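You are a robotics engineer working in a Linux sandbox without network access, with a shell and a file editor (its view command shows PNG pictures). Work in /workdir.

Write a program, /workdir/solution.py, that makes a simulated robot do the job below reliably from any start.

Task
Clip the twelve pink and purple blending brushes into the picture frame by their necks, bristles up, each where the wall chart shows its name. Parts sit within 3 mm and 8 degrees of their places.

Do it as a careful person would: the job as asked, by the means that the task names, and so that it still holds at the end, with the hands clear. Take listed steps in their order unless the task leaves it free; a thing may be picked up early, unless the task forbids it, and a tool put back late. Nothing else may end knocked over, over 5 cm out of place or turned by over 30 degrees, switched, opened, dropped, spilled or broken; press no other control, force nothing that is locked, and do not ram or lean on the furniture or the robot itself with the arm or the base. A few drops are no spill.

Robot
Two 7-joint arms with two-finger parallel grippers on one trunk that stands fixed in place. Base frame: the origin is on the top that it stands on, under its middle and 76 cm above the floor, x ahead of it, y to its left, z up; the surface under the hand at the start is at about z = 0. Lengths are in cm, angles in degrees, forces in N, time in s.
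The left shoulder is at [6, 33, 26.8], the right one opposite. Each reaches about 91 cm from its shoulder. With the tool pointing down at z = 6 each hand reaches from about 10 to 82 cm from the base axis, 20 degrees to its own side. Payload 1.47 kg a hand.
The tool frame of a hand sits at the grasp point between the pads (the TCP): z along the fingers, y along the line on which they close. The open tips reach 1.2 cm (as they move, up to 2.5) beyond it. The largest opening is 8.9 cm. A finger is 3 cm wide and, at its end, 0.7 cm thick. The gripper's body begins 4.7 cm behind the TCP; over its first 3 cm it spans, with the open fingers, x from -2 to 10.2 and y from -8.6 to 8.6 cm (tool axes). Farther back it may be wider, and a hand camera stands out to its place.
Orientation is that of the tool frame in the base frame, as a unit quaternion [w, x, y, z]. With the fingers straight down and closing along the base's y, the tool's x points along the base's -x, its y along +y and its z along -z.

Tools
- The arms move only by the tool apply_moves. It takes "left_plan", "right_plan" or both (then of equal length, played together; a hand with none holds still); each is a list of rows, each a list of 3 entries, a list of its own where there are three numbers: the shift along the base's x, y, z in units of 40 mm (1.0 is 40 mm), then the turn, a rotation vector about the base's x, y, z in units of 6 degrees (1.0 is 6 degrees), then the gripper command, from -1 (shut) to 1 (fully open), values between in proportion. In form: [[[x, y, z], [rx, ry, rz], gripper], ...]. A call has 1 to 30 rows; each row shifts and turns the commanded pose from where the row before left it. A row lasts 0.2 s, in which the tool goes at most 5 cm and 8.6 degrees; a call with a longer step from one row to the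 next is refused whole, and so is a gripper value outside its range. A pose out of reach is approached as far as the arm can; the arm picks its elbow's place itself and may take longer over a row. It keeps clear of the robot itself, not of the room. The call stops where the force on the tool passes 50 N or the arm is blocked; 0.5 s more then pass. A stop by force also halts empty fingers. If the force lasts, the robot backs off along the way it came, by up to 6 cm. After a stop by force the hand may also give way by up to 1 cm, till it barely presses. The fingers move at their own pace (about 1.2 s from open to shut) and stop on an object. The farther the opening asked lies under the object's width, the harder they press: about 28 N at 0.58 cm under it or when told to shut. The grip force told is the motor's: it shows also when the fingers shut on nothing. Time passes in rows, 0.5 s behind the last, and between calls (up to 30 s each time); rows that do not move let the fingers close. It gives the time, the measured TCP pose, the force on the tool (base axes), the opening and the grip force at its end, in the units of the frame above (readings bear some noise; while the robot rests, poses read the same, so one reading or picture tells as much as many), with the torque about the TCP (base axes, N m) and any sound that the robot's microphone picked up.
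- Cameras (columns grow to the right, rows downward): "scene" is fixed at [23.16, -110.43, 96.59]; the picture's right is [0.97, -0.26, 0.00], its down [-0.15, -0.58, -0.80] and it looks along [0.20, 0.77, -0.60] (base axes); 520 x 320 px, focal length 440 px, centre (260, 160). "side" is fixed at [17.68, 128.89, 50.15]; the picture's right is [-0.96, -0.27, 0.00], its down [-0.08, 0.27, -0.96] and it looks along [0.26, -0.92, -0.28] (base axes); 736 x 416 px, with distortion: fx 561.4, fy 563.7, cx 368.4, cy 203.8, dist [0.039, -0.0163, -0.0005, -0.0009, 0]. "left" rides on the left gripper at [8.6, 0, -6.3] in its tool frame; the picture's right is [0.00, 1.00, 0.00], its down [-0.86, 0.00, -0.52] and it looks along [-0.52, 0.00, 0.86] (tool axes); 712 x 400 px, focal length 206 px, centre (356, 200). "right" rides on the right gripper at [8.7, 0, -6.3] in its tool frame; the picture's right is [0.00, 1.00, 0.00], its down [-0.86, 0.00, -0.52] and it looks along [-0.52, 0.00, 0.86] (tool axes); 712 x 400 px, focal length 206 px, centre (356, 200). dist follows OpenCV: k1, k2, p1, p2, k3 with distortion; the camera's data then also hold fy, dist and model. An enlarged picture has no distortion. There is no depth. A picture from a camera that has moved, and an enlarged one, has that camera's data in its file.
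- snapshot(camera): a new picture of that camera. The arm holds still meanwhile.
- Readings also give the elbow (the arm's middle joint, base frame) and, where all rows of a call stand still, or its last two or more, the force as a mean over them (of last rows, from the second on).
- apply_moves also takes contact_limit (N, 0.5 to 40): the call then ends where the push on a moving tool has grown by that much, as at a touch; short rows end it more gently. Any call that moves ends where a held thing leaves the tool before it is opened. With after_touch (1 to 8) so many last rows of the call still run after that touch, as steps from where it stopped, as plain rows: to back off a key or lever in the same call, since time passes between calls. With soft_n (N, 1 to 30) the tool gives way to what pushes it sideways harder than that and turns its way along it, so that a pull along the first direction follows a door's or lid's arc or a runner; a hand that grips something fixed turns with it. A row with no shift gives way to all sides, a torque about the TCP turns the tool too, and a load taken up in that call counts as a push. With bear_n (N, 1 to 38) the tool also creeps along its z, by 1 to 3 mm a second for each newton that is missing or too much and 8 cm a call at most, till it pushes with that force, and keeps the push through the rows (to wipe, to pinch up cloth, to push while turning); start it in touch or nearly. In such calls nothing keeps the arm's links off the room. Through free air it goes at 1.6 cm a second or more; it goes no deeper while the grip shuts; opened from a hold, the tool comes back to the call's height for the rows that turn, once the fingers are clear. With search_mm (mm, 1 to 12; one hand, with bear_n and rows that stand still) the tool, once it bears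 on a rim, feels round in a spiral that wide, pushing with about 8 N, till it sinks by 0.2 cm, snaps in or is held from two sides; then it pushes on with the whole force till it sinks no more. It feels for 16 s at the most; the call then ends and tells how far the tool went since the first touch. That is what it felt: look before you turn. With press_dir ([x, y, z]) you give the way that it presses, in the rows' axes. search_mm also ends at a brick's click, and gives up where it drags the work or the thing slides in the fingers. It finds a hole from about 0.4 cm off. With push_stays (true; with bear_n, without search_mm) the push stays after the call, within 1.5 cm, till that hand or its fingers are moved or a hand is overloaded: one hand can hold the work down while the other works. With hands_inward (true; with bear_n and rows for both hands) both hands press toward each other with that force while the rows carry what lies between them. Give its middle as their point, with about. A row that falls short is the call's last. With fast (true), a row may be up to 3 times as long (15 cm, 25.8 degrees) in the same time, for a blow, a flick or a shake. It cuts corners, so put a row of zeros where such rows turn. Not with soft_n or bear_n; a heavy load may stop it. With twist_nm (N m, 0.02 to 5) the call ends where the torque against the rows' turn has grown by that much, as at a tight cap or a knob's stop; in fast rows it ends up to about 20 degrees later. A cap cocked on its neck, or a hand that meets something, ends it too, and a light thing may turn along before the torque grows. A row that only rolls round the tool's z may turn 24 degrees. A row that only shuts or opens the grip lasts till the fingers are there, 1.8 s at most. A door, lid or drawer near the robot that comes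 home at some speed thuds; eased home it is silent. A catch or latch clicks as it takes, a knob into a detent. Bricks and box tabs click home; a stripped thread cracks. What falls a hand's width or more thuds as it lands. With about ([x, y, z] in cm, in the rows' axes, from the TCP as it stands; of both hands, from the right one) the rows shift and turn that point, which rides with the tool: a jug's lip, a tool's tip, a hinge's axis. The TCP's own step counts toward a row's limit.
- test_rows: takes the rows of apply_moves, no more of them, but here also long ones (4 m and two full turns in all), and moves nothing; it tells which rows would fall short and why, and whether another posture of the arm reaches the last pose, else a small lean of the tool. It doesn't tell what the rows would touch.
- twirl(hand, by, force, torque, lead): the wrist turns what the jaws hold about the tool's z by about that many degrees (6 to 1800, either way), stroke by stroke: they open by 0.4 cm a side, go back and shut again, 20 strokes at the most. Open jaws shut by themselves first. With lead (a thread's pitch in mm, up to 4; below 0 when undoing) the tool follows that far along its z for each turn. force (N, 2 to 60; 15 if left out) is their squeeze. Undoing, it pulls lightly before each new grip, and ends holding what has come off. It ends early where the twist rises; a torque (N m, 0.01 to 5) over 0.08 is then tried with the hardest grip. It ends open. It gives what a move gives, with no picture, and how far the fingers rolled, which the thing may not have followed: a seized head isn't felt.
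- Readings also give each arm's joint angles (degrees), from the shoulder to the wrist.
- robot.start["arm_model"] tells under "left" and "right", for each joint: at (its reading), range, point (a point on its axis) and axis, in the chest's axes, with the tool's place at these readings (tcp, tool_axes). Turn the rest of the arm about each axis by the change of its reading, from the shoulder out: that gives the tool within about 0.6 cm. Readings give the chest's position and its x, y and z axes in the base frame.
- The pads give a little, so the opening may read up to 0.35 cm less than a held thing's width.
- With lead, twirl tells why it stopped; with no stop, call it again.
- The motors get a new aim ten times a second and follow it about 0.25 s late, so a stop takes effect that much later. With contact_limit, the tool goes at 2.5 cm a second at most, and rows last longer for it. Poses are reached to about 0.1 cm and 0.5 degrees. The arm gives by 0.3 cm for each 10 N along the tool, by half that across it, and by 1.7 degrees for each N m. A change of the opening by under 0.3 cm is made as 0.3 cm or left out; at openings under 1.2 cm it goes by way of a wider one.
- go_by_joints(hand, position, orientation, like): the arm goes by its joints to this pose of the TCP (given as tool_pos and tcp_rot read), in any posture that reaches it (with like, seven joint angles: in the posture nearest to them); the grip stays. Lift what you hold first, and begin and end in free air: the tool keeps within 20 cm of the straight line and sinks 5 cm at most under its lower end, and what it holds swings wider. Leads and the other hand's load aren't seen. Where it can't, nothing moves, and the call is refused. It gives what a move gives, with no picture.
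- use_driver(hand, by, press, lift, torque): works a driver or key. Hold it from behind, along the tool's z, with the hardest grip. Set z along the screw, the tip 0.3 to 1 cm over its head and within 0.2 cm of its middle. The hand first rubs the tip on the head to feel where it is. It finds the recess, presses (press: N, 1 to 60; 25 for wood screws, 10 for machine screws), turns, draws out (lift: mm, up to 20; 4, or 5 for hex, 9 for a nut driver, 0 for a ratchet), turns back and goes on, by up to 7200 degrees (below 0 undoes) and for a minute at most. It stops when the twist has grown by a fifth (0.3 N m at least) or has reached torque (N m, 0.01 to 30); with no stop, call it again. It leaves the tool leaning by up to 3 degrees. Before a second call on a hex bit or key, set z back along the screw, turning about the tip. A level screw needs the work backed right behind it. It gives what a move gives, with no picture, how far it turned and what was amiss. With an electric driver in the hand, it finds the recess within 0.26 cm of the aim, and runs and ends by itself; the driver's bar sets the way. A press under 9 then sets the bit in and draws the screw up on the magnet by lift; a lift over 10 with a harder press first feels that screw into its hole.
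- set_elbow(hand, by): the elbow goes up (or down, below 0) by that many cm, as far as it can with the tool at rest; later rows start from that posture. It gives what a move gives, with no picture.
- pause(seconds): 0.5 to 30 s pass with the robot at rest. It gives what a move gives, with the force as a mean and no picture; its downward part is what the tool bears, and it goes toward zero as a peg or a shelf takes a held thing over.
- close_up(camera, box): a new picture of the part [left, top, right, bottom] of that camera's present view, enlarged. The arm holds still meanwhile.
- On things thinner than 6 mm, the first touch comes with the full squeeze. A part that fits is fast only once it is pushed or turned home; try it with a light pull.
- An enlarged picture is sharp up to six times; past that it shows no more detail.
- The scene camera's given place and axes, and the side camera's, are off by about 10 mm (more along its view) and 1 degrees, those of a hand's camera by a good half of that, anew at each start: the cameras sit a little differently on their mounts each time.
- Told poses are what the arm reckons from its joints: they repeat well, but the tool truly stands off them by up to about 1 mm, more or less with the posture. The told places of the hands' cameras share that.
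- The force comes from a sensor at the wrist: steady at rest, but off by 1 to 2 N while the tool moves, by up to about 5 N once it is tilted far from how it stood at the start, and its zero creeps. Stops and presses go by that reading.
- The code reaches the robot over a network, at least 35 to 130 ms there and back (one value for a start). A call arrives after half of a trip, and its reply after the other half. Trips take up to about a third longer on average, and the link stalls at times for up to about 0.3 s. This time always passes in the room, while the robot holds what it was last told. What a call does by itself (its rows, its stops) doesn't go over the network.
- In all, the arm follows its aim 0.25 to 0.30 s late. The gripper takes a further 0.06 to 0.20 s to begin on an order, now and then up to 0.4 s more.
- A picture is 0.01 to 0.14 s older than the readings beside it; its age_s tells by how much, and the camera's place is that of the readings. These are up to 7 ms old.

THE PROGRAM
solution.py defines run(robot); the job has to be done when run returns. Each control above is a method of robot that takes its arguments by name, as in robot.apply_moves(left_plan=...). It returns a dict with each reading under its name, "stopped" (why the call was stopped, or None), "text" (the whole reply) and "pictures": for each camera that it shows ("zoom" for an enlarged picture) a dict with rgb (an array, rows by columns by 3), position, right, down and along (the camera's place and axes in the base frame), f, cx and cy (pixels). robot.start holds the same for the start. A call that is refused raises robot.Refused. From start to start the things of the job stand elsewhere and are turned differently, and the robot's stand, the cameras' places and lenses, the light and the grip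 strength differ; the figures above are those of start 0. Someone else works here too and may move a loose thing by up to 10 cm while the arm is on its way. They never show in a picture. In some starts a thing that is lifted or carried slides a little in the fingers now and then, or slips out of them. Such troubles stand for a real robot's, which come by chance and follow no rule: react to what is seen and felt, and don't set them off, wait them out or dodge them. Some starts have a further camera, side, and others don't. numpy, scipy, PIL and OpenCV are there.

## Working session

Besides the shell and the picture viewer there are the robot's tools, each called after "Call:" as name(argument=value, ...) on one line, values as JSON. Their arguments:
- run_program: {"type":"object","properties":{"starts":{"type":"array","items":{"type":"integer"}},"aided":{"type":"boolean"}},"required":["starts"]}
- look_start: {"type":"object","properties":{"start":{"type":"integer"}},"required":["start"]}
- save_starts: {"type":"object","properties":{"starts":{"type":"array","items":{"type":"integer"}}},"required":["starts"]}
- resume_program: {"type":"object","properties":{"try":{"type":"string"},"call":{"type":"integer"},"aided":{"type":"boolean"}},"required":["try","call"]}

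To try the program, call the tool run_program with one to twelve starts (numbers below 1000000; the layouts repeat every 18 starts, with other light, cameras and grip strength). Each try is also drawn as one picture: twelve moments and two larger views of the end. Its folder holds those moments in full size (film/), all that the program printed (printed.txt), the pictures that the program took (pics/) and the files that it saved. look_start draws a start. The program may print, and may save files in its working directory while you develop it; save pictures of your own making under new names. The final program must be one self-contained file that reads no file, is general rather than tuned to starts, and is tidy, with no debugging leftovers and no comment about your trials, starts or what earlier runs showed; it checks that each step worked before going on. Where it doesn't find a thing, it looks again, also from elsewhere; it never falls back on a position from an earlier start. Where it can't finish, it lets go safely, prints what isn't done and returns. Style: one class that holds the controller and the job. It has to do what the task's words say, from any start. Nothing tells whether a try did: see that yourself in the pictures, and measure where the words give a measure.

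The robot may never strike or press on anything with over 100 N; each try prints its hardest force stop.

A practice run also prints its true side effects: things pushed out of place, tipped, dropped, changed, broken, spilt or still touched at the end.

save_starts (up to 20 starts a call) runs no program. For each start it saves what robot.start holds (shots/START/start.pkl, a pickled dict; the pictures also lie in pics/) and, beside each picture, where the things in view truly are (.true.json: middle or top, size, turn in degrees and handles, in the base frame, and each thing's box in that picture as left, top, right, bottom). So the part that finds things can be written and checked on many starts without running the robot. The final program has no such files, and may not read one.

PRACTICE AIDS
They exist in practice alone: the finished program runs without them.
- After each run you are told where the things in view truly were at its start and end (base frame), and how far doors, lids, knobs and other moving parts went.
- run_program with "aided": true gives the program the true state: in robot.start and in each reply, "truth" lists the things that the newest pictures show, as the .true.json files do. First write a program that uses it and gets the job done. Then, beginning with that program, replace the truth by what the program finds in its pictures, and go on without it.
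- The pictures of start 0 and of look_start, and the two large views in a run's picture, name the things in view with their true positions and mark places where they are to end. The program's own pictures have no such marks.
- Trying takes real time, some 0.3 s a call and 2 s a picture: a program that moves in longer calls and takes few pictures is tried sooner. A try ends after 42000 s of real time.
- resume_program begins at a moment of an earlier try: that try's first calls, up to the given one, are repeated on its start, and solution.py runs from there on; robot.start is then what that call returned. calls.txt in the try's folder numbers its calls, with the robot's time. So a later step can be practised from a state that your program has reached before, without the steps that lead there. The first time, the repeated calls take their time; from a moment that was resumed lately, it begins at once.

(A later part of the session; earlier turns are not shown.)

```bash
cd /workdir; cat src/1_head.py src/2_control.py
```

```text
"""Clips twelve labelled blending brushes into a picture frame, in the order of the wall chart.

Lengths are in cm and angles in degrees. A pose is [x, y, z, yaw, pitch, roll]. A brush's own x runs
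along its middle line toward its head, its z the way of its bristles. A clip's own y runs from its
mouth to its back. A tool with no pitch or roll points straight down, with its camera behind it.
"""
from itertools import product
from types import SimpleNamespace

import cv2
import numpy as np
from scipy.interpolate import PchipInterpolator
from scipy.optimize import least_squares, linear_sum_assignment
from scipy.spatial.transform import Rotation

SIDE = {'left': 1, 'right': -1}
OTHER = {'left': 'right', 'right': 'left'}
DOWN = np.diag([-1.0, 1.0, -1.0])
WIDE_OPEN = 8.88
FINGER_TIP = 2.5          # how far nearly shut fingers reach past the TCP
FINGER_THICKNESS = 0.75
TIP_HEIGHT = 0.17         # height of the fingertips above what a brush lies on when it is taken
PICTURE = np.array([712, 400])
CAMERA_PLACE = np.array([8.65, 0, -6.3])
CAMERA_AXES = np.array([[0, 1, 0], [-0.856, 0, -0.517], [-0.517, 0, 0.856]]).T
CRUISE = 12.0             # heights of the TCP for an empty hand, for carrying and for a change of posture
CARRY = 8.8
HIGH = 21.0
MEETING = (42.0, 20.0)    # how far ahead and how high the hands meet to pass a brush
VIEWING = (5.5, 3.5)      # how far the tool is drawn back and shifted from a grasp to see a brush steeply
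LETTER = 16               # height in pixels at which lettering is compared

# Sections of handle and neck: place along the brush, half width, half thickness, height of the middle.
HANDLE = np.array([
    [-7.46, 0.00, 0.00, 0.10], [-7.38, 0.29, 0.13, 0.09], [-7.14, 0.47, 0.24, 0.07], [-6.48, 0.70, 0.38, 0.03],
    [-5.44, 0.87, 0.53, 0.01], [-4.19, 0.95, 0.59, 0.00], [-2.94, 0.92, 0.58, 0.00], [-1.94, 0.79, 0.50, 0.00],
    [-0.94, 0.61, 0.40, 0.00], [0.06, 0.44, 0.31, 0.00], [1.26, 0.33, 0.25, 0.00], [2.46, 0.28, 0.24, 0.00],
    [3.60, 0.30, 0.25, 0.00]])
# Sections of the head: height, half length, half width.
HEAD = np.array([
    [-0.58, 0.00, 0.00], [-0.53, 0.85, 0.55], [-0.32, 1.48, 0.92], [-0.02, 1.73, 1.13], [0.19, 1.84, 1.17],
    [0.42, 1.79, 1.15], [0.65, 1.68, 1.12], [1.26, 1.72, 1.18], [1.62, 1.42, 0.98], [1.86, 0.00, 0.00]])
HEAD_MIDDLE = 5.62
BRUSH_AXIS = 0.58         # height of a lying brush's middle line
NECK = 3.13               # the place along the brush that sits in the clip
GRIP = -3.5               # the place along the brush where it is held for clipping

LEVEL = np.array([1, 1, 0, 10, 0, 0])     # how far a fit may move a brush whose height and tilt are known
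FREE = np.array([1, 1, 1, 10, 10, 20])    # and one that may lie in any way

# Grasps: the place along the brush, and the yaw and pitch of the tool against it.
CLIPPING_GRASPS = [(GRIP, 180, 0), (GRIP - 0.5, 180, 0), (GRIP + 0.5, 180, 0)]
NUDGING_GRASPS = [(-1.5, 180, 0), (0.0, 180, 0)]
OTHER_GRASPS = list(product([1.0, 1.8, 0.0, -1.5, -4.2, -6.0, HEAD_MIDDLE], [180, 0], [0, 20, -20, 35, 50]))

# Poses of the left hand for calibrating its camera, mirrored for the right one: x, y, z, yaw, pitch.
SURVEY = [(32, 28, 22, 180, 31), (30, 28, 20, 180, 0), (28, 26, 16, 180, -25), (28, 26, 12, 180, 15),
          (32, 28, 16, 110, 0), (36, 26, 18, -105, 10)]

FRAME_INSIDE = (30.6, 25.0)
BACKING = 0.9             # height of the frame's backing
RIM = 2.0                 # height of the frame's rim
RIM_WIDTH = 6.5
# The line of a clip's tongue from its lip to its back: place across the clip, height above the backing.
TONGUE = np.array([[-0.88, 0.79], [-0.7, 0.69], [-0.45, 0.74], [-0.1, 0.86], [0.45, 0.9], [0.62, 0.87]])
MOUTH = -1.65             # where the neck comes down, across from the middle of a clip's plate
SEAT = 0.17               # where the neck sits in the clip
ON_TONGUE = 0.64          # how much higher the neck lies on top of the tongue than under it
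HOLD_DOWN = 18            # newtons with which the frame is held


def require(condition, trouble):
    if not condition:
        raise RuntimeError(trouble)


def without(things, *these):
    return [thing for thing in things if not any(thing is this for this in these)]


def wrap(angle):
    return (angle + 180) % 360 - 180


def difference(pose, other):
    return np.r_[pose[:3] - other[:3], wrap(pose[3:] - other[3:])]


def same_place(pose, other):
    return (np.abs(difference(pose, other)[[0, 1, 3]]) < [0.8, 0.8, 6]).all()


def turn(angles):
    return Rotation.from_euler('ZYX', angles, degrees=True).as_matrix()


def pose_of(position, matrix):
    return np.r_[position, Rotation.from_matrix(matrix).as_euler('ZYX', degrees=True)]


def to_base(pose, points):
    return np.asarray(points, float) @ turn(pose[3:]).T + pose[:3]


def to_local(pose, points):
    return (np.asarray(points, float) - pose[:3]) @ turn(pose[3:])


def compose(pose, relative):
    """The pose that `relative`, given in the axes of `pose`, has in the base frame."""
    return pose_of(to_base(pose, relative[:3]), turn(pose[3:]) @ turn(relative[3:]))


def invert(pose):
    return pose_of(to_local(pose, [0, 0, 0]), turn(pose[3:]).T)


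def about(pivot, angles):
    """The change of a pose that turns it about one of its own points."""
    return np.r_[pivot - turn(angles) @ pivot, angles]


def unrolled(pose):
    return np.r_[pose[:5], 0]


def varied(pose, along, across, up, yaw, pitch):
    """A pose under all combinations of these shifts and turns."""
    changes = np.array(list(product(along, across, up, yaw, pitch, [0])), float)
    return np.c_[to_base(unrolled(pose), changes[:, :3]), pose[3:] + changes[:, 3:]]


def raised(pose, height):
    return np.r_[pose[:2], height, pose[3:]]


def backed(tool, distance, ahead=0.0):
    """A tool's pose drawn back along its fingers, and shifted away from its camera's side."""
    return np.r_[to_base(tool, [ahead, 0, distance]), tool[3:]]


def grid(xs, ys, z):
    """Points of a level plane, with rows along x and columns along y."""
    return np.stack(np.broadcast_arrays(np.asarray(xs, float)[:, None], np.asarray(ys, float)[None], z), -1)


def corners(xs, ys, zs):
    return np.array(list(product(xs, ys, zs)), float)


def unit(vectors):
    return vectors / np.maximum(np.linalg.norm(vectors, axis=-1, keepdims=True), 1e-9)


def half_width(along):
    head = 1.17 * np.sqrt(np.maximum(1 - ((along - HEAD_MIDDLE) / 1.85) ** 2, 0))
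    return np.maximum(np.interp(along, HANDLE[:, 0], HANDLE[:, 1], 0, 0), head)


def rim_height(points):
    """The height of the frame above its backing at these points, which are given in its axes."""
    out = (np.abs(points[..., :2]) - np.array(FRAME_INSIDE) / 2).max(-1)
    return np.interp(out, [-0.05, 0, 1.75], [0, 0.28, RIM - BACKING])


def around(pose, length=7.9, width=1.6):
    """The corners of a box that holds a brush at this pose."""
    return to_base(pose, corners([-length, length], [-width, width], [-0.6, 1.9]))


def off_line(pose, points):
    """How far points are from the middle line of a brush at this pose, as seen from above."""
    x, y, _ = np.moveaxis(to_local(np.r_[pose[:4], 0, 0], points), -1, 0)
    return np.hypot(np.maximum(np.abs(x) - 6.5, 0), y)


def loose_brush(pose, quality, colour, tumbled=False):
    """What is known of a brush: how it lies, how well it is seen, how its label reads, and which grasps failed."""
    return SimpleNamespace(pose=pose, quality=quality, colour=colour, tumbled=tumbled, reading=None, failed=[])


def brush_surface():
    """Points, normals and edges of a mesh of the brush in its own axes."""
    ring = np.linspace(0, 2 * np.pi, 32, endpoint=False)
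    cos, sin = np.cos(ring), np.sin(ring)
    a = PchipInterpolator(np.arange(len(HANDLE)), HANDLE)(np.linspace(0.1, len(HANDLE) - 1, 60)).T[..., None]
    b = PchipInterpolator(np.arange(len(HEAD)), HEAD)(np.linspace(0.1, len(HEAD) - 1.1, 19)).T[..., None]
    parts = [np.stack(np.broadcast_arrays(a[0], a[1] * cos, a[3] + a[2] * sin), -1),
             np.stack(np.broadcast_arrays(HEAD_MIDDLE + b[1] * cos, b[2] * sin, b[0]), -1)]
    points = np.vstack(parts)
    normals = np.vstack([np.cross(np.roll(p, -1, 1) - np.roll(p, 1, 1), np.gradient(p, axis=0)) for p in parts])
    index = np.arange(points.size // 3).reshape(-1, len(ring))
    rings = np.delete(index[:-1], len(parts[0]) - 1, 0).ravel()
    edges = np.r_[np.c_[index.ravel(), np.roll(index, -1, 1).ravel()], np.c_[rings, rings + len(ring)]]
    return points.reshape(-1, 3), unit(normals).reshape(-1, 3), edges


def clip_edges():
    """Points on the edges of a clip's tongue and plate in its own axes, and the directions of these edges."""
    arc, across = np.radians(np.linspace(15, 165, 9)), np.linspace(*TONGUE[[0, -1], 0], 16)
    lines = [np.c_[0.32 * np.cos(arc), TONGUE[0] + np.sin(arc)[:, None] * [-0.2, 0.19]],
             np.linspace([-0.27, 0.87, 0.63], [0.27, 0.87, 0.63], 6)]
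    for side in (1, -1):
        lines += [np.c_[np.full(16, 0.32 * side), across, np.interp(across, *TONGUE.T)],
                  np.linspace([1.2 * side, -0.65, 0.18], [1.2 * side, 0.65, 0.18], 12)]
        lines += [np.linspace([0.5 * side, y, 0.18], [1.08 * side, y, 0.18], 5) for y in (-0.77, 0.77)]
    return np.vstack(lines), unit(np.vstack([np.gradient(line, axis=0) for line in lines]))


def frame_edge(depths):
    """Points at these distances outside the frame's inner edge, in its axes: one row for each distance."""
    share = np.linspace(-1, 1, 100)
    edge = np.r_[share + 1j, share - 1j, 1j * share + 1, 1j * share - 1]
    edge = edge.real * FRAME_INSIDE[0] / 2 + 1j * edge.imag * FRAME_INSIDE[1] / 2
    ring = edge + np.array(depths)[:, None] * np.repeat([1j, -1j, 1, -1], 100)
    return np.dstack([ring.real, ring.imag, np.zeros(ring.shape)])


SURFACE, NORMALS, EDGES = brush_surface()
CLIP_POINTS, CLIP_DIRECTIONS = clip_edges()
CELL = 0.2                # the map of the table: its step and its points
TABLE = grid(np.arange(5, 80, CELL), np.arange(-65, 65, CELL), 1.2)


class BrushRack:
    """The controller of both arms and the job that they do."""

    def __init__(self, robot):
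        self.robot = robot
        self.now = dict(robot.start)
        self.grip = {hand: WIDE_OPEN for hand in SIDE}
        self.mount = {hand: np.zeros(6) for hand in SIDE}
        self.names = []           # the name that the chart shows for each clip
        self.frame = None         # pose of the frame's inside
        self.clips = []           # poses of the clips in the frame's axes, in the chart's order
        self.free = None          # map of the distance to the nearest thing on the table
        self.brushes = []         # the brushes that lie loose
        self.legible = 1.0        # the likeness to a name that a label has when it gives that name
        self.clipped = set()      # the clips whose brushes sit in them
        self.last_seen = []       # the brush for each clip as it was last seen or held
        self.carried = None       # the brush in hand
        self.holder = None        # the hand that holds the frame down, and the row that it holds it for

    # ---------------------------------------------------------------- moving

    def call(self, name, **arguments):
        """Calls one of the robot's tools, keeps the readings, and makes sure that a carried brush is still there."""
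        reply = getattr(self.robot, name)(**arguments)
        self.now.update(reply)
        brush = self.carried
        if brush:
            brush.pose = compose(self.pose(brush.hand), brush.held)
            if 'left the tool' in str(reply['stopped']) or self.now[brush.hand + '_opening'] < 0.25:
                self.carried = None
                raise RuntimeError('the brush slipped out of the fingers')
        return reply

    def pose(self, hand):
        w, x, y, z = self.now[hand + '_tcp_rot']
        return pose_of(self.now[hand + '_tool_pos'], Rotation.from_quat([x, y, z, w]).as_matrix() @ DOWN)

    def row(self, hand, shift=(0, 0, 0), spin=(0, 0, 0)):
        return [[float(v) / 4 for v in shift], [float(v) / 6 for v in spin], 2 * self.grip[hand] / WIDE_OPEN - 1]

    def rows(self, hand, poses, stride, swing):
        """Rows that lead through these poses in steps of at most `stride` cm and `swing` degrees."""
        rows, here = [], self.pose(hand)
        for goal in poses:
            change = difference(goal, here)
            count = int(np.ceil(max(np.linalg.norm(change[:3]) / stride, np.abs(change[3:]).sum() / swing) - 0.01))
            for _ in range(count):
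                after = here + change / count
                spin = Rotation.from_matrix(turn(after[3:]) @ turn(here[3:]).T).as_rotvec(degrees=True)
                rows.append(self.row(hand, after[:3] - here[:3], spin))
                here = after
        return rows or [self.row(hand)]

    def move(self, hand, *poses, stride=4.0, **options):
        """Goes through these poses. False if the hand was stopped or fell short."""
        rows = self.rows(hand, poses, stride, 8.0)
        for first in range(0, len(rows), 30):
            if self.call('apply_moves', **{hand + '_plan': rows[first:first + 30]}, **options)['stopped']:
                return False
        miss = np.abs(difference(poses[-1], self.pose(hand)))
        return miss[:3].max() < 0.6 and miss[3:].max() < 3

    def reaches(self, hand, *poses):
        return 'fall short' not in self.robot.test_rows(**{hand + '_plan': self.rows(hand, poses, 25, 45)})['text']

    def set_grip(self, hand, opening):
        self.grip[hand] = float(np.clip(opening, 0, WIDE_OPEN))
        self.call('apply_moves', **{hand + '_plan': [self.row(hand)]})
        return self.now[hand + '_opening']

    def rise(self, hand, height):
        """Goes up to a height; near its shoulder the hand may have to move ahead for that."""
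        for ahead in (0, 0, 3, 6):
            pose = self.pose(hand)
            if pose[2] < height - 1.4:
                self.move(hand, raised(pose, height) + [ahead, 0, 0, 0, 0, 0], stride=2.5)
        return self.pose(hand)[2] > height - 1.4

    def shoulder(self, hand):
        return np.array(self.robot.start['arm_model'][hand]['point'][0][:2])

    def bearing(self, hand, place):
        x, y = place[:2] - self.shoulder(hand)
        return np.degrees(np.arctan2(y, x))

    def joint_sense(self, hand):
        return np.sign(self.robot.start['arm_model'][hand]['axis'][0][2])

    def route(self, hand, goal, height):
        """Poses that lead up to `height`, across and down to the goal, turning the way that the wrist allows."""
        start, end = (raised(pose, max(pose[2], height)) for pose in (self.pose(hand), goal))
        change, sense = difference(end, start), self.joint_sense(hand)
        wrist = self.now[hand + '_joint angles'][6] + sense * (
            self.bearing(hand, end) - self.bearing(hand, start) - change[3])
        if abs(wrist) > 185:
            change[3] += 360 * sense * np.sign(wrist)
        across = np.array([start, start + change / 2, end])
        if abs(change[3]) > 60:       # a wide turn needs room between the hand and its shoulder
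            out = across[:, :2] - self.shoulder(hand)
            across[:, :2] += unit(out) * np.maximum(27 - np.linalg.norm(out, axis=1, keepdims=True), 0)
        return [start, *across, end, goal]

    def travel(self, hand, goal, height=CRUISE):
        """Goes to a pose over the top of what lies on the table, if need be in another posture of the arm."""
        if abs(self.now[hand + '_joint angles'][4]) > 40 and abs(self.pose(hand)[5]) < 5:
            self.attempt('Raising the elbow', self.call, 'set_elbow', hand=hand, by=20)
        route = self.route(hand, goal, height)
        if self.reaches(hand, *route):
            return self.move(hand, *route)
        bearing, sense = self.bearing(hand, goal), self.joint_sense(hand)
        upright = [sense * bearing, -10, 0, 130, 0, 60, np.clip(wrap(sense * (bearing - goal[3]) - 180), -170, 170)]
        x, y, z, w = Rotation.from_matrix(turn(goal[3:]) @ DOWN).as_quat().tolist()
        try:
            self.rise(hand, HIGH)
            self.call('go_by_joints', hand=hand, position=raised(goal, max(goal[2], HIGH))[:3].tolist(),
                      orientation=[w, x, y, z], like=[float(angle) for angle in upright])
        except self.robot.Refused:
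            return False
        return self.reaches(hand, goal) and self.move(hand, goal)

    def park(self, hand):
        """Takes an empty hand out of the other's way."""
        self.release_frame(hand)
        place = np.r_[self.shoulder(hand) + [27, 14 * SIDE[hand]], HIGH]
        if np.linalg.norm(self.pose(hand)[:3] - place) > 2:
            self.travel(hand, np.r_[place, self.bearing(hand, place) + 180, 0, 0])

    def make_room(self, hand, place):
        """Frees this hand for work at a place, and takes the other one away if it is near."""
        self.release_frame(hand)
        other = OTHER[hand]
        if SIDE[other] * (self.pose(other)[1] - place[1]) < (22 if self.holder else 30):
            self.park(other)

    def go_above(self, hand, place, height):
        """Brings a hand's camera to about this far above a place. False if it can't get there."""
        self.make_room(hand, place)
        self.grip[hand] = WIDE_OPEN
        bearing, distance = self.bearing(hand, place), np.linalg.norm(place[:2] - self.shoulder(hand))
        reach = np.clip(distance, 31, 62)
        angles = [bearing + 180, 15 - np.degrees(np.arctan2(reach - distance, height)), 0]
        camera = np.r_[self.shoulder(hand), height] + turn([bearing, 0, 0]) @ [reach, 0, 0]
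        return self.travel(hand, np.r_[camera - turn(angles) @ DOWN @ CAMERA_PLACE, angles])

    def look_at(self, hand, place, height):
        return self.snapshot(hand) if self.go_above(hand, place, height) else None
```

```bash
cd /workdir; cat src/3_vision.py
```

```text
    # ---------------------------------------------------------------- pictures

    def view_of(self, hand, picture):
        """A picture with its camera's data and the state of its hand."""
        view = SimpleNamespace(
            rgb=np.ascontiguousarray(picture['rgb']), f=picture['f'], centre=np.array([picture['cx'], picture['cy']]),
            position=np.array(picture['position']), axes=np.c_[picture['right'], picture['down'], picture['along']],
            tool=self.pose(hand), opening=self.now[hand + '_opening'], edges=None)
        return self.correct(view, self.mount[hand])

    @staticmethod
    def correct(view, mount):
        """Allows for how the camera sits on its mount."""
        view.position = view.position + view.axes @ mount[:3]
        view.axes = view.axes @ Rotation.from_rotvec(mount[3:], degrees=True).as_matrix()
        return view

    def snapshot(self, hand):
        return self.view_of(hand, self.call('snapshot', camera=hand)['pictures'][hand])

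    def close_up(self, hand, points):
        """An enlarged picture that takes in these points."""
        tool = self.pose(hand)
        camera = SimpleNamespace(position=to_base(tool, DOWN @ CAMERA_PLACE), axes=turn(tool[3:]) @ DOWN @ CAMERA_AXES,
                                 f=206, centre=PICTURE / 2)
        pixels = self.project(self.correct(camera, self.mount[hand]), points)
        low = np.clip(pixels.min(0) - 3, 0, PICTURE - 40)
        high = np.clip(pixels.max(0) + 3, low + 40, PICTURE)
        box = [int(value) for value in np.r_[low, high]]
        return self.view_of(hand, self.call('close_up', camera=hand, box=box)['pictures']['zoom'])

    @staticmethod
    def project(view, points):
        local = (points - view.position) @ view.axes
        return view.centre + view.f * local[..., :2] / np.maximum(local[..., 2:], 0.01)

    @staticmethod
    def pick(image, pixels):
        pixels = pixels.astype(np.float32)
        return cv2.remap(image, pixels[..., 0], pixels[..., 1], cv2.INTER_LINEAR, borderMode=cv2.BORDER_REPLICATE)

    def sample(self, view, points):
        """The colours that a view shows at a two-dimensional array of points."""
        return self.pick(view.rgb.astype(np.float32), self.project(view, points))

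    def visible(self, view, points, margin=0.0):
        """Which points lie within the picture and not behind the gripper."""
        pixels = self.project(view, points)
        inside = ((pixels > 2) & (pixels < np.array(view.rgb.shape[1::-1]) - 3)).all(-1)
        eye = to_local(view.tool, view.position)
        ray = to_local(view.tool, points) - eye
        ahead = np.maximum(ray[..., 0], 1e-3)
        near = (-1.5 - eye[0]) / ahead
        height, across = eye[2] + near * ray[..., 2], np.abs(eye[1] + near * ray[..., 1])
        tip = np.interp(view.opening, [2.5, 5, WIDE_OPEN], [FINGER_TIP, 2.25, 1.2]) + margin
        far = np.minimum(np.minimum((1.5 - eye[0]) / ahead, (eye[2] + tip) / np.maximum(-ray[..., 2], 1e-3)), 1)
        between = np.abs(eye[1] + far * ray[..., 1]) < view.opening / 2 - margin
        beside = across > view.opening / 2 + 1.3 + 1.2 * (height + tip) + margin
        return inside & ((near > 1) | (height < -tip) | ((between | beside) & (height < 3.2)))

    @staticmethod
    def tints(image, blur):
        """Logarithms of the colours, with hue weighed above brightness so that shadows count for little."""
        logs = np.log(cv2.GaussianBlur(image.astype(np.float32), (0, 0), blur) + 12)
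        grey = logs.mean(-1, keepdims=True)
        return 0.58 * grey + 1.6 * (logs - grey)

    def edge_field(self, image, blur, faint):
        """Thin edges as complex numbers of up to unit size, whose angle is twice that of their normal."""
        tints = self.tints(image, blur)
        field = (((cv2.Sobel(tints, -1, 1, 0) + 1j * cv2.Sobel(tints, -1, 0, 1)) / 8) ** 2).sum(-1)
        size, angle = np.abs(field).astype(np.float32), np.angle(field) / 2
        pixels = np.dstack(np.indices(size.shape)[::-1])
        step = np.dstack([np.cos(angle), np.sin(angle)])
        crest = (size >= self.pick(size, pixels + step)) & (size >= self.pick(size, pixels - step))
        field = crest * field / (size + faint ** 2)
        return np.dstack([field.real, field.imag]).astype(np.float32)

    # ---------------------------------------------------------------- camera mounts

    def features(self, view):
        """Keypoints of the table in a view: their places, their rays in the camera's axes, their descriptors."""
        height, scale = view.position[2] - 1, 9
        span = np.arange(-1.5 * height, 1.5 * height, 1 / scale)
        points = grid(view.position[0] + span, view.position[1] + span, 1.0)
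        mask = self.visible(view, points, 0.5) & (np.linalg.norm(points - view.position, axis=-1) < 1.9 * height)
        grey = self.sample(view, points).mean(-1).astype(np.uint8)
        sift = cv2.SIFT_create(1200, contrastThreshold=0.02, enable_precise_upscale=True)
        keys, descriptors = sift.detectAndCompute(grey, mask.astype(np.uint8))
        if len(keys) < 2:
            return None
        places = points[0, 0] + np.array([[key.pt[1], key.pt[0], 0] for key in keys]) / scale
        return places, unit((places - view.position) @ view.axes), descriptors

    def solve_mount(self, views):
        """The shift and turn of the camera that make the rays of matching keypoints meet; None if too few do."""
        features = [self.features(view) for view in views]
        pairs = []
        for i, j in product(range(len(views)), repeat=2):
            if j < i and features[i] and features[j] and np.linalg.norm(views[i].position - views[j].position) > 3:
                (places, rays, a), (others, other_rays, b) = features[i], features[j]
                unlike = (a ** 2).sum(1)[:, None] + (b ** 2).sum(1) - 2 * a @ b.T
                unlike[np.linalg.norm(places[:, None] - others, axis=-1) > 5] = 1e6
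                best, (first, second) = unlike.argmin(1), np.sort(unlike, 1)[:, :2].T
                mutual = unlike.argmin(0)[best] == np.arange(len(best))
                pairs += [(i, j, rays[k], other_rays[best[k]])
                          for k in np.flatnonzero(mutual & (first < 0.56 * second) & (first < 260 ** 2))]
        if len(pairs) < 100:
            return None
        i, j, rays, other_rays = map(np.array, zip(*pairs))
        axes, positions = np.array([view.axes for view in views]), np.array([view.position for view in views])

        def misses(mount):
            turned = axes @ Rotation.from_rotvec(mount[3:], degrees=True).as_matrix()
            places = positions + axes @ mount[:3]
            a, b = np.einsum('nij,nj->ni', turned[i], rays), np.einsum('nij,nj->ni', turned[j], other_rays)
            base = places[j] - places[i]
            spread = np.sqrt((np.cross(a, base) ** 2 + np.cross(b, base) ** 2).sum(1))
            return np.r_[206 * (np.cross(a, b) * base).sum(1) / spread, 0.5 * mount]

        mount = np.zeros(6)
        for pixels in (3, 1, 0.4):
            mount = least_squares(misses, mount, loss='cauchy', f_scale=pixels).x
        return mount if (np.abs(misses(mount)) < 1).sum() > max(100, len(pairs) / 2) else None

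    # ---------------------------------------------------------------- finding brushes

    def outline(self, view, pose):
        """Points and normals, in the brush's axes, of the outline that a brush at this pose shows."""
        eye = to_local(pose, view.position)
        facing = ((SURFACE - eye) * NORMALS).sum(1)
        a, b = EDGES[facing[EDGES[:, 0]] * facing[EDGES[:, 1]] < 0].T
        share = (facing[a] / (facing[a] - facing[b]))[:, None]
        points = SURFACE[a] + share * (SURFACE[b] - SURFACE[a])
        normals = NORMALS[a] + share * (NORMALS[b] - NORMALS[a])
        line = points[:, None] + unit(eye - points)[:, None] * np.arange(-2.4, 2.5, 0.4)[:, None]
        inside = (np.hypot((line[..., 0] - HEAD_MIDDLE) / 1.62, line[..., 1] / 1.04) < 1) & (
            np.abs(line[..., 2] - 0.72) < 0.75)
        keep = np.flatnonzero(~inside.any(1) & self.visible(view, to_base(pose, points), 0.04))
        keep = keep[np.unique(np.round(points[keep] / 0.16), axis=0, return_index=True)[1]]
        return points[keep], normals[keep]

    def edge_support(self, view, poses, points, normals, coarse):
        """For each of these poses, how well each outline point lies on an edge that runs its way."""
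        if view.edges is None:
            scale = view.f / np.linalg.norm(poses[0, :3] - view.position)
            field = self.edge_field(view.rgb, max(0.9, 0.04 * scale), 0.3 / max(scale, 10))
            view.edges = [cv2.GaussianBlur(field, (0, 0), blur) * blur * 2.5
                          for blur in (max(0.9, 0.05 * scale), max(1.1, 0.11 * scale))]
        turns = turn(poses[:, 3:]).transpose(0, 2, 1)
        found = self.pick(view.edges[coarse], self.project(view, points @ turns + poses[:, None, :3]))
        x, y = np.moveaxis(unit((normals @ turns @ view.axes)[..., :2]), -1, 0)
        return np.clip(found[..., 0] * (x * x - y * y) + found[..., 1] * 2 * x * y, -0.3, 1)

    def scan(self, views, pose, poses, ends=0.0, head=1.0):
        """Of these poses, which are much like `pose`, the one that the views support best, and that support.

        ends is the added weight of edges across the brush, and head the weight of its head.
        """
        score = np.zeros(len(poses))
        for view in views:
            points, normals = self.outline(view, pose)
            if len(points) > 80:
                weights = (1 + ends * np.abs(normals[:, 0])) * np.where(points[:, 0] > 3.5, head, 1)
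                score += self.edge_support(view, poses, points, normals, True) @ weights / weights.sum()
        return poses[score.argmax()], score.max()

    def fit(self, views, pose, freedom):
        """Draws a brush's outline onto the edges in the views. Gives the pose and the share of it on edges.

        freedom tells how far the pose may plausibly move: along, across, up, and in yaw, pitch and roll.
        """
        views = [view for view in views if len(self.outline(view, pose)[0]) > 80]
        tints = [self.tints(view.rgb, max(0.8, 0.025 * view.f / np.linalg.norm(pose[:3] - view.position)))
                 for view in views]
        if not views:
            return pose, 0.0
        moved, steps = np.zeros(6), np.linspace(-1, 1, 21)
        tuft = 0.4 if freedom[5] else 0.01       # tufts differ in size, so they count only for the roll
        for reach in (0.3, 0.22, 0.16, 0.12, 0.12):
            rows, offsets, weights = [], [], []
            for view, image in zip(views, tints):
                points, normals = self.outline(view, pose)
                if len(points) < 20:
                    return pose, 0.0
                line = to_base(pose, points[:, None] + normals[:, None] * (reach * steps)[:, None])
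                shades = self.pick(image, self.project(view, line))
                slope = np.gradient(shades, axis=1) * 10 / reach
                strength = np.linalg.norm(slope, axis=-1)
                crest = (strength > np.roll(strength, 1, 1)) & (strength >= np.roll(strength, -1, 1))
                inner = shades[:, np.maximum(np.arange(len(steps)) - round(0.7 / reach), 0)]
                on_label = (np.ptp(inner, axis=-1) < 0.5) & (inner.mean(-1) < shades.mean(-1).max(1)[:, None] - 0.25)
                unlikely = (on_label | (slope @ [0.5, -1, 0.5] > 0.2 * strength)) & (points[:, :1] < 3.7)
                merit = crest * strength / (strength + 1) * np.exp(-1.5 * steps ** 2) * (np.abs(steps) < 1)
                merit *= np.where(unlikely, 0.1, 1)
                points, normals = np.array([points, normals]) @ turn([0, 0, pose[5]]).T
                rows.append(np.c_[normals, np.radians(np.cross(points, normals)[:, ::-1])])
                offsets.append(reach * steps[merit.argmax(1)])
                weights.append(np.minimum(merit.max(1), 0.4) * np.where(points[:, 0] > 3.65, tuft, 1))
            rows, offsets, weights = np.vstack(rows), np.concatenate(offsets), np.concatenate(weights)
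            change, stiffness = np.zeros(6), (0.1 / np.maximum(freedom, 1e-4)) ** 2
            for _ in range(4):
                weighted = rows.T * weights / (1 + ((offsets - rows @ change) / (0.35 * reach)) ** 2)
                change = np.linalg.solve(weighted @ rows + np.diag(stiffness), weighted @ offsets - stiffness * moved)
            pose, moved = np.r_[to_base(unrolled(pose), change[:3]), pose[3:] + change[3:]], moved + change
        return pose, np.mean([self.quality(view, pose) for view in views])

    def quality(self, view, pose):
        """How well a brush at this pose lies on a view's edges, where its worst parts count most."""
        points, normals = self.outline(view, pose)
        if len(points) < 20:
            return 0.0
        support = self.edge_support(view, pose[None], points, normals, False)[0]
        left = np.cross(to_local(pose, view.position) - points, normals)[:, 0] > 0
        part = np.digitize(points[:, 0], [-6.7, -1, 3.65]) * 2 + (left & (points[:, 0] > -6.7))
        shares = np.array([support[part == k].mean() for k in range(8) if (part == k).sum() > 3])
        return float(np.exp(np.log(np.maximum(shares, 0.03)).mean()) * min(len(shares) / 6, 1))

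    def fit_level(self, view, pose, reach=0.9):
        """Refines the place and yaw of a brush that may lie up to `reach` farther along."""
        poses = varied(pose, np.arange(-reach, reach + 0.1, 0.15), np.arange(-0.36, 0.4, 0.12), [0], range(-3, 4), [0])
        return self.fit([view], self.scan([view], pose, poses, ends=1.5)[0], LEVEL)

    def colour(self, view, pose):
        """The colour of a brush's neck, as logarithms against what lies around it."""
        pose = unrolled(pose)
        neck = self.sample(view, to_base(pose, grid(np.linspace(-0.5, 2, 12), [-0.12, 0, 0.12], 0.0)))
        near = self.sample(view, to_base(pose, grid(np.arange(-12, 12.5), np.arange(-8, 8.5), 0.0))).reshape(-1, 3)
        low, high = np.percentile(near.sum(1), [55, 90])
        white = np.median(near[(near.sum(1) >= low) & (near.sum(1) <= high)], 0)
        return np.log(np.median(neck, (0, 1)) / white + 0.05)

    def handles_in(self, view, middle, radius, widths):
        """Level poses at which a view shows the outline of a coloured handle near `middle`, the clearest first.

        widths gives the handle's half width at each of its sections.
        """
        scale = 5
        span = np.arange(-radius - 8, radius + 8, 0.5 / scale)
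        points = grid(middle[0] + span, middle[1] + span, 1.0)
        field = self.edge_field(self.sample(view, points), 1.0, 0.03) * self.visible(view, points, 0.2)[..., None]
        field = cv2.GaussianBlur(field, (0, 0), 1.1)[::2, ::2] * 2.76
        along = np.r_[np.arange(-7.4, -6.9, 0.1), np.arange(-6.8, 3.5, 0.2)]
        width = np.interp(along, HANDLE[:, 0], widths)
        slope = np.gradient(width, along)
        edge, normals = np.r_[width + 1j * along, -width + 1j * along], np.r_[1 - 1j * slope, -1 - 1j * slope]
        weights = np.where(edge.imag > -0.5, 1.5, 1.0)
        best, heading = np.zeros(field.shape[:2], np.float32), np.zeros(field.shape[:2])
        for yaw in range(0, 360, 3):
            spin = np.exp(-1j * np.radians(yaw))
            cells = np.round(edge * spin * scale) + 8 * scale * (1 + 1j)
            kernel = np.zeros((16 * scale + 1,) * 2, np.complex64)
            np.add.at(kernel, (cells.imag.astype(int), cells.real.astype(int)),
                      (normals * spin / np.abs(normals)) ** 2 * weights / weights.sum())
            score = sum(cv2.filter2D(field[..., k], -1, part, borderType=cv2.BORDER_CONSTANT)
                        for k, part in enumerate((kernel.real, kernel.imag)))
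            heading[score > best] = yaw
            best = np.maximum(best, score)
        peaks = np.argwhere((best == cv2.dilate(best, np.ones((5, 5), np.uint8))) & (best > 0.3))
        poses = []
        for i, j in sorted(peaks, key=lambda peak: -best[tuple(peak)])[:120]:
            place = points[2 * i, 2 * j]
            pose = np.r_[self.on_ray(view, place, self.floor_at(place) + BRUSH_AXIS), heading[i, j], 0, 0]
            if np.abs(pose[:2] - middle[:2]).max() < radius and self.is_coloured(self.colour(view, pose)):
                poses.append(pose)
        return poses

    @staticmethod
    def on_ray(view, point, height):
        """The point at this height that a view shows in the same place as `point`."""
        return view.position + (point - view.position) * (view.position[2] - height) / (view.position - point)[2]

    def distinct(self, brushes):
        """Of brushes that can't both be there, keeps the one that is seen better."""
        brushes = sorted(brushes, key=lambda brush: -brush.quality)
        return [b for k, b in enumerate(brushes) if not any(self.overlap(b.pose, a.pose) for a in brushes[:k])]

    def brushes_in(self, view, middle, radius):
        """The pink and purple brushes that a view shows lying flat within a square about `middle`."""
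        found = []
        for pose in self.handles_in(view, middle, radius, HANDLE[:, 1]):
            if not any(brush.quality > 0.5 and self.overlap(pose, brush.pose) for brush in found):
                pose, quality = self.fit_level(view, pose)
                colour = self.colour(view, pose)
                if quality > 0.3 and self.is_coloured(colour):
                    found.append(loose_brush(pose, quality, colour))
        return self.distinct(found)

    def find_height(self, views, view, pose):
        """Of the heights and slopes at which a handle looks like this in one view, the best in all, and its support."""
        ends, poses = to_base(pose, [[-5, 0, 0], [2, 0, 0]]), []
        for heights in product(np.arange(0.5, 4.6, 0.25), repeat=2):
            tail, neck = (self.on_ray(view, end, height) for end, height in zip(ends, heights))
            x, y, z = way = unit(neck - tail)
            poses.append(np.r_[(tail + neck) / 2 + 1.5 * way, np.degrees([np.arctan2(y, x), -np.arcsin(z)]), 45])
        return self.scan(views, np.r_[pose[:5], 45], np.array(poses), head=0.01)

    def tumbled_in(self, views, middle, radius):
        """The pink and purple brushes that views from several sides show near `middle`, however they lie."""
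        rough = [self.find_height(views, view, pose) for view in views
                 for pose in self.handles_in(view, middle, radius, HANDLE[:, 1:3].mean(1))[:30]]
        found = []
        for pose, _ in sorted(rough, key=lambda option: -option[1])[:40]:
            if any(brush.quality > 0.45 and self.overlap(pose, brush.pose) for brush in found):
                continue
            rolled = [np.r_[pose[:5], roll] for roll in range(-150, 181, 30)]
            steps = np.array([-1, 0, 1])
            rolled = sorted((self.scan(views, start, varied(start, np.arange(-1.2, 1.3, 0.2), 0.15 * steps, 0.25 * steps,
                                                            2 * steps, 3 * steps)) for start in rolled),
                            key=lambda option: -option[1])
            pose, quality = max((self.fit(views, start, FREE) for start, _ in rolled[:4]), key=lambda fit: fit[1])
            colour = np.median([self.colour(view, pose) for view in views], 0)
            if quality > 0.33 and self.is_coloured(colour):
                found.append(loose_brush(np.r_[pose[:3], wrap(pose[3:])], quality, colour, True))
        return self.distinct(found)

    @staticmethod
    def is_coloured(colour):
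        """Tells a brush's neck from the black frame, the labels and shadows."""
        return colour.max() > -0.25 or np.ptp(colour) > 0.4

    @staticmethod
    def overlap(pose, other):
        """Whether two poses would put brushes largely in the same room."""
        x, y, z = to_local(unrolled(other), to_base(pose, corners(np.linspace(-7, 7, 15), [0], [0]))).T
        return (np.hypot(y, z) < np.where(np.abs(x) < 7.45, half_width(x) + 0.45, 0)).mean() > 0.35
```

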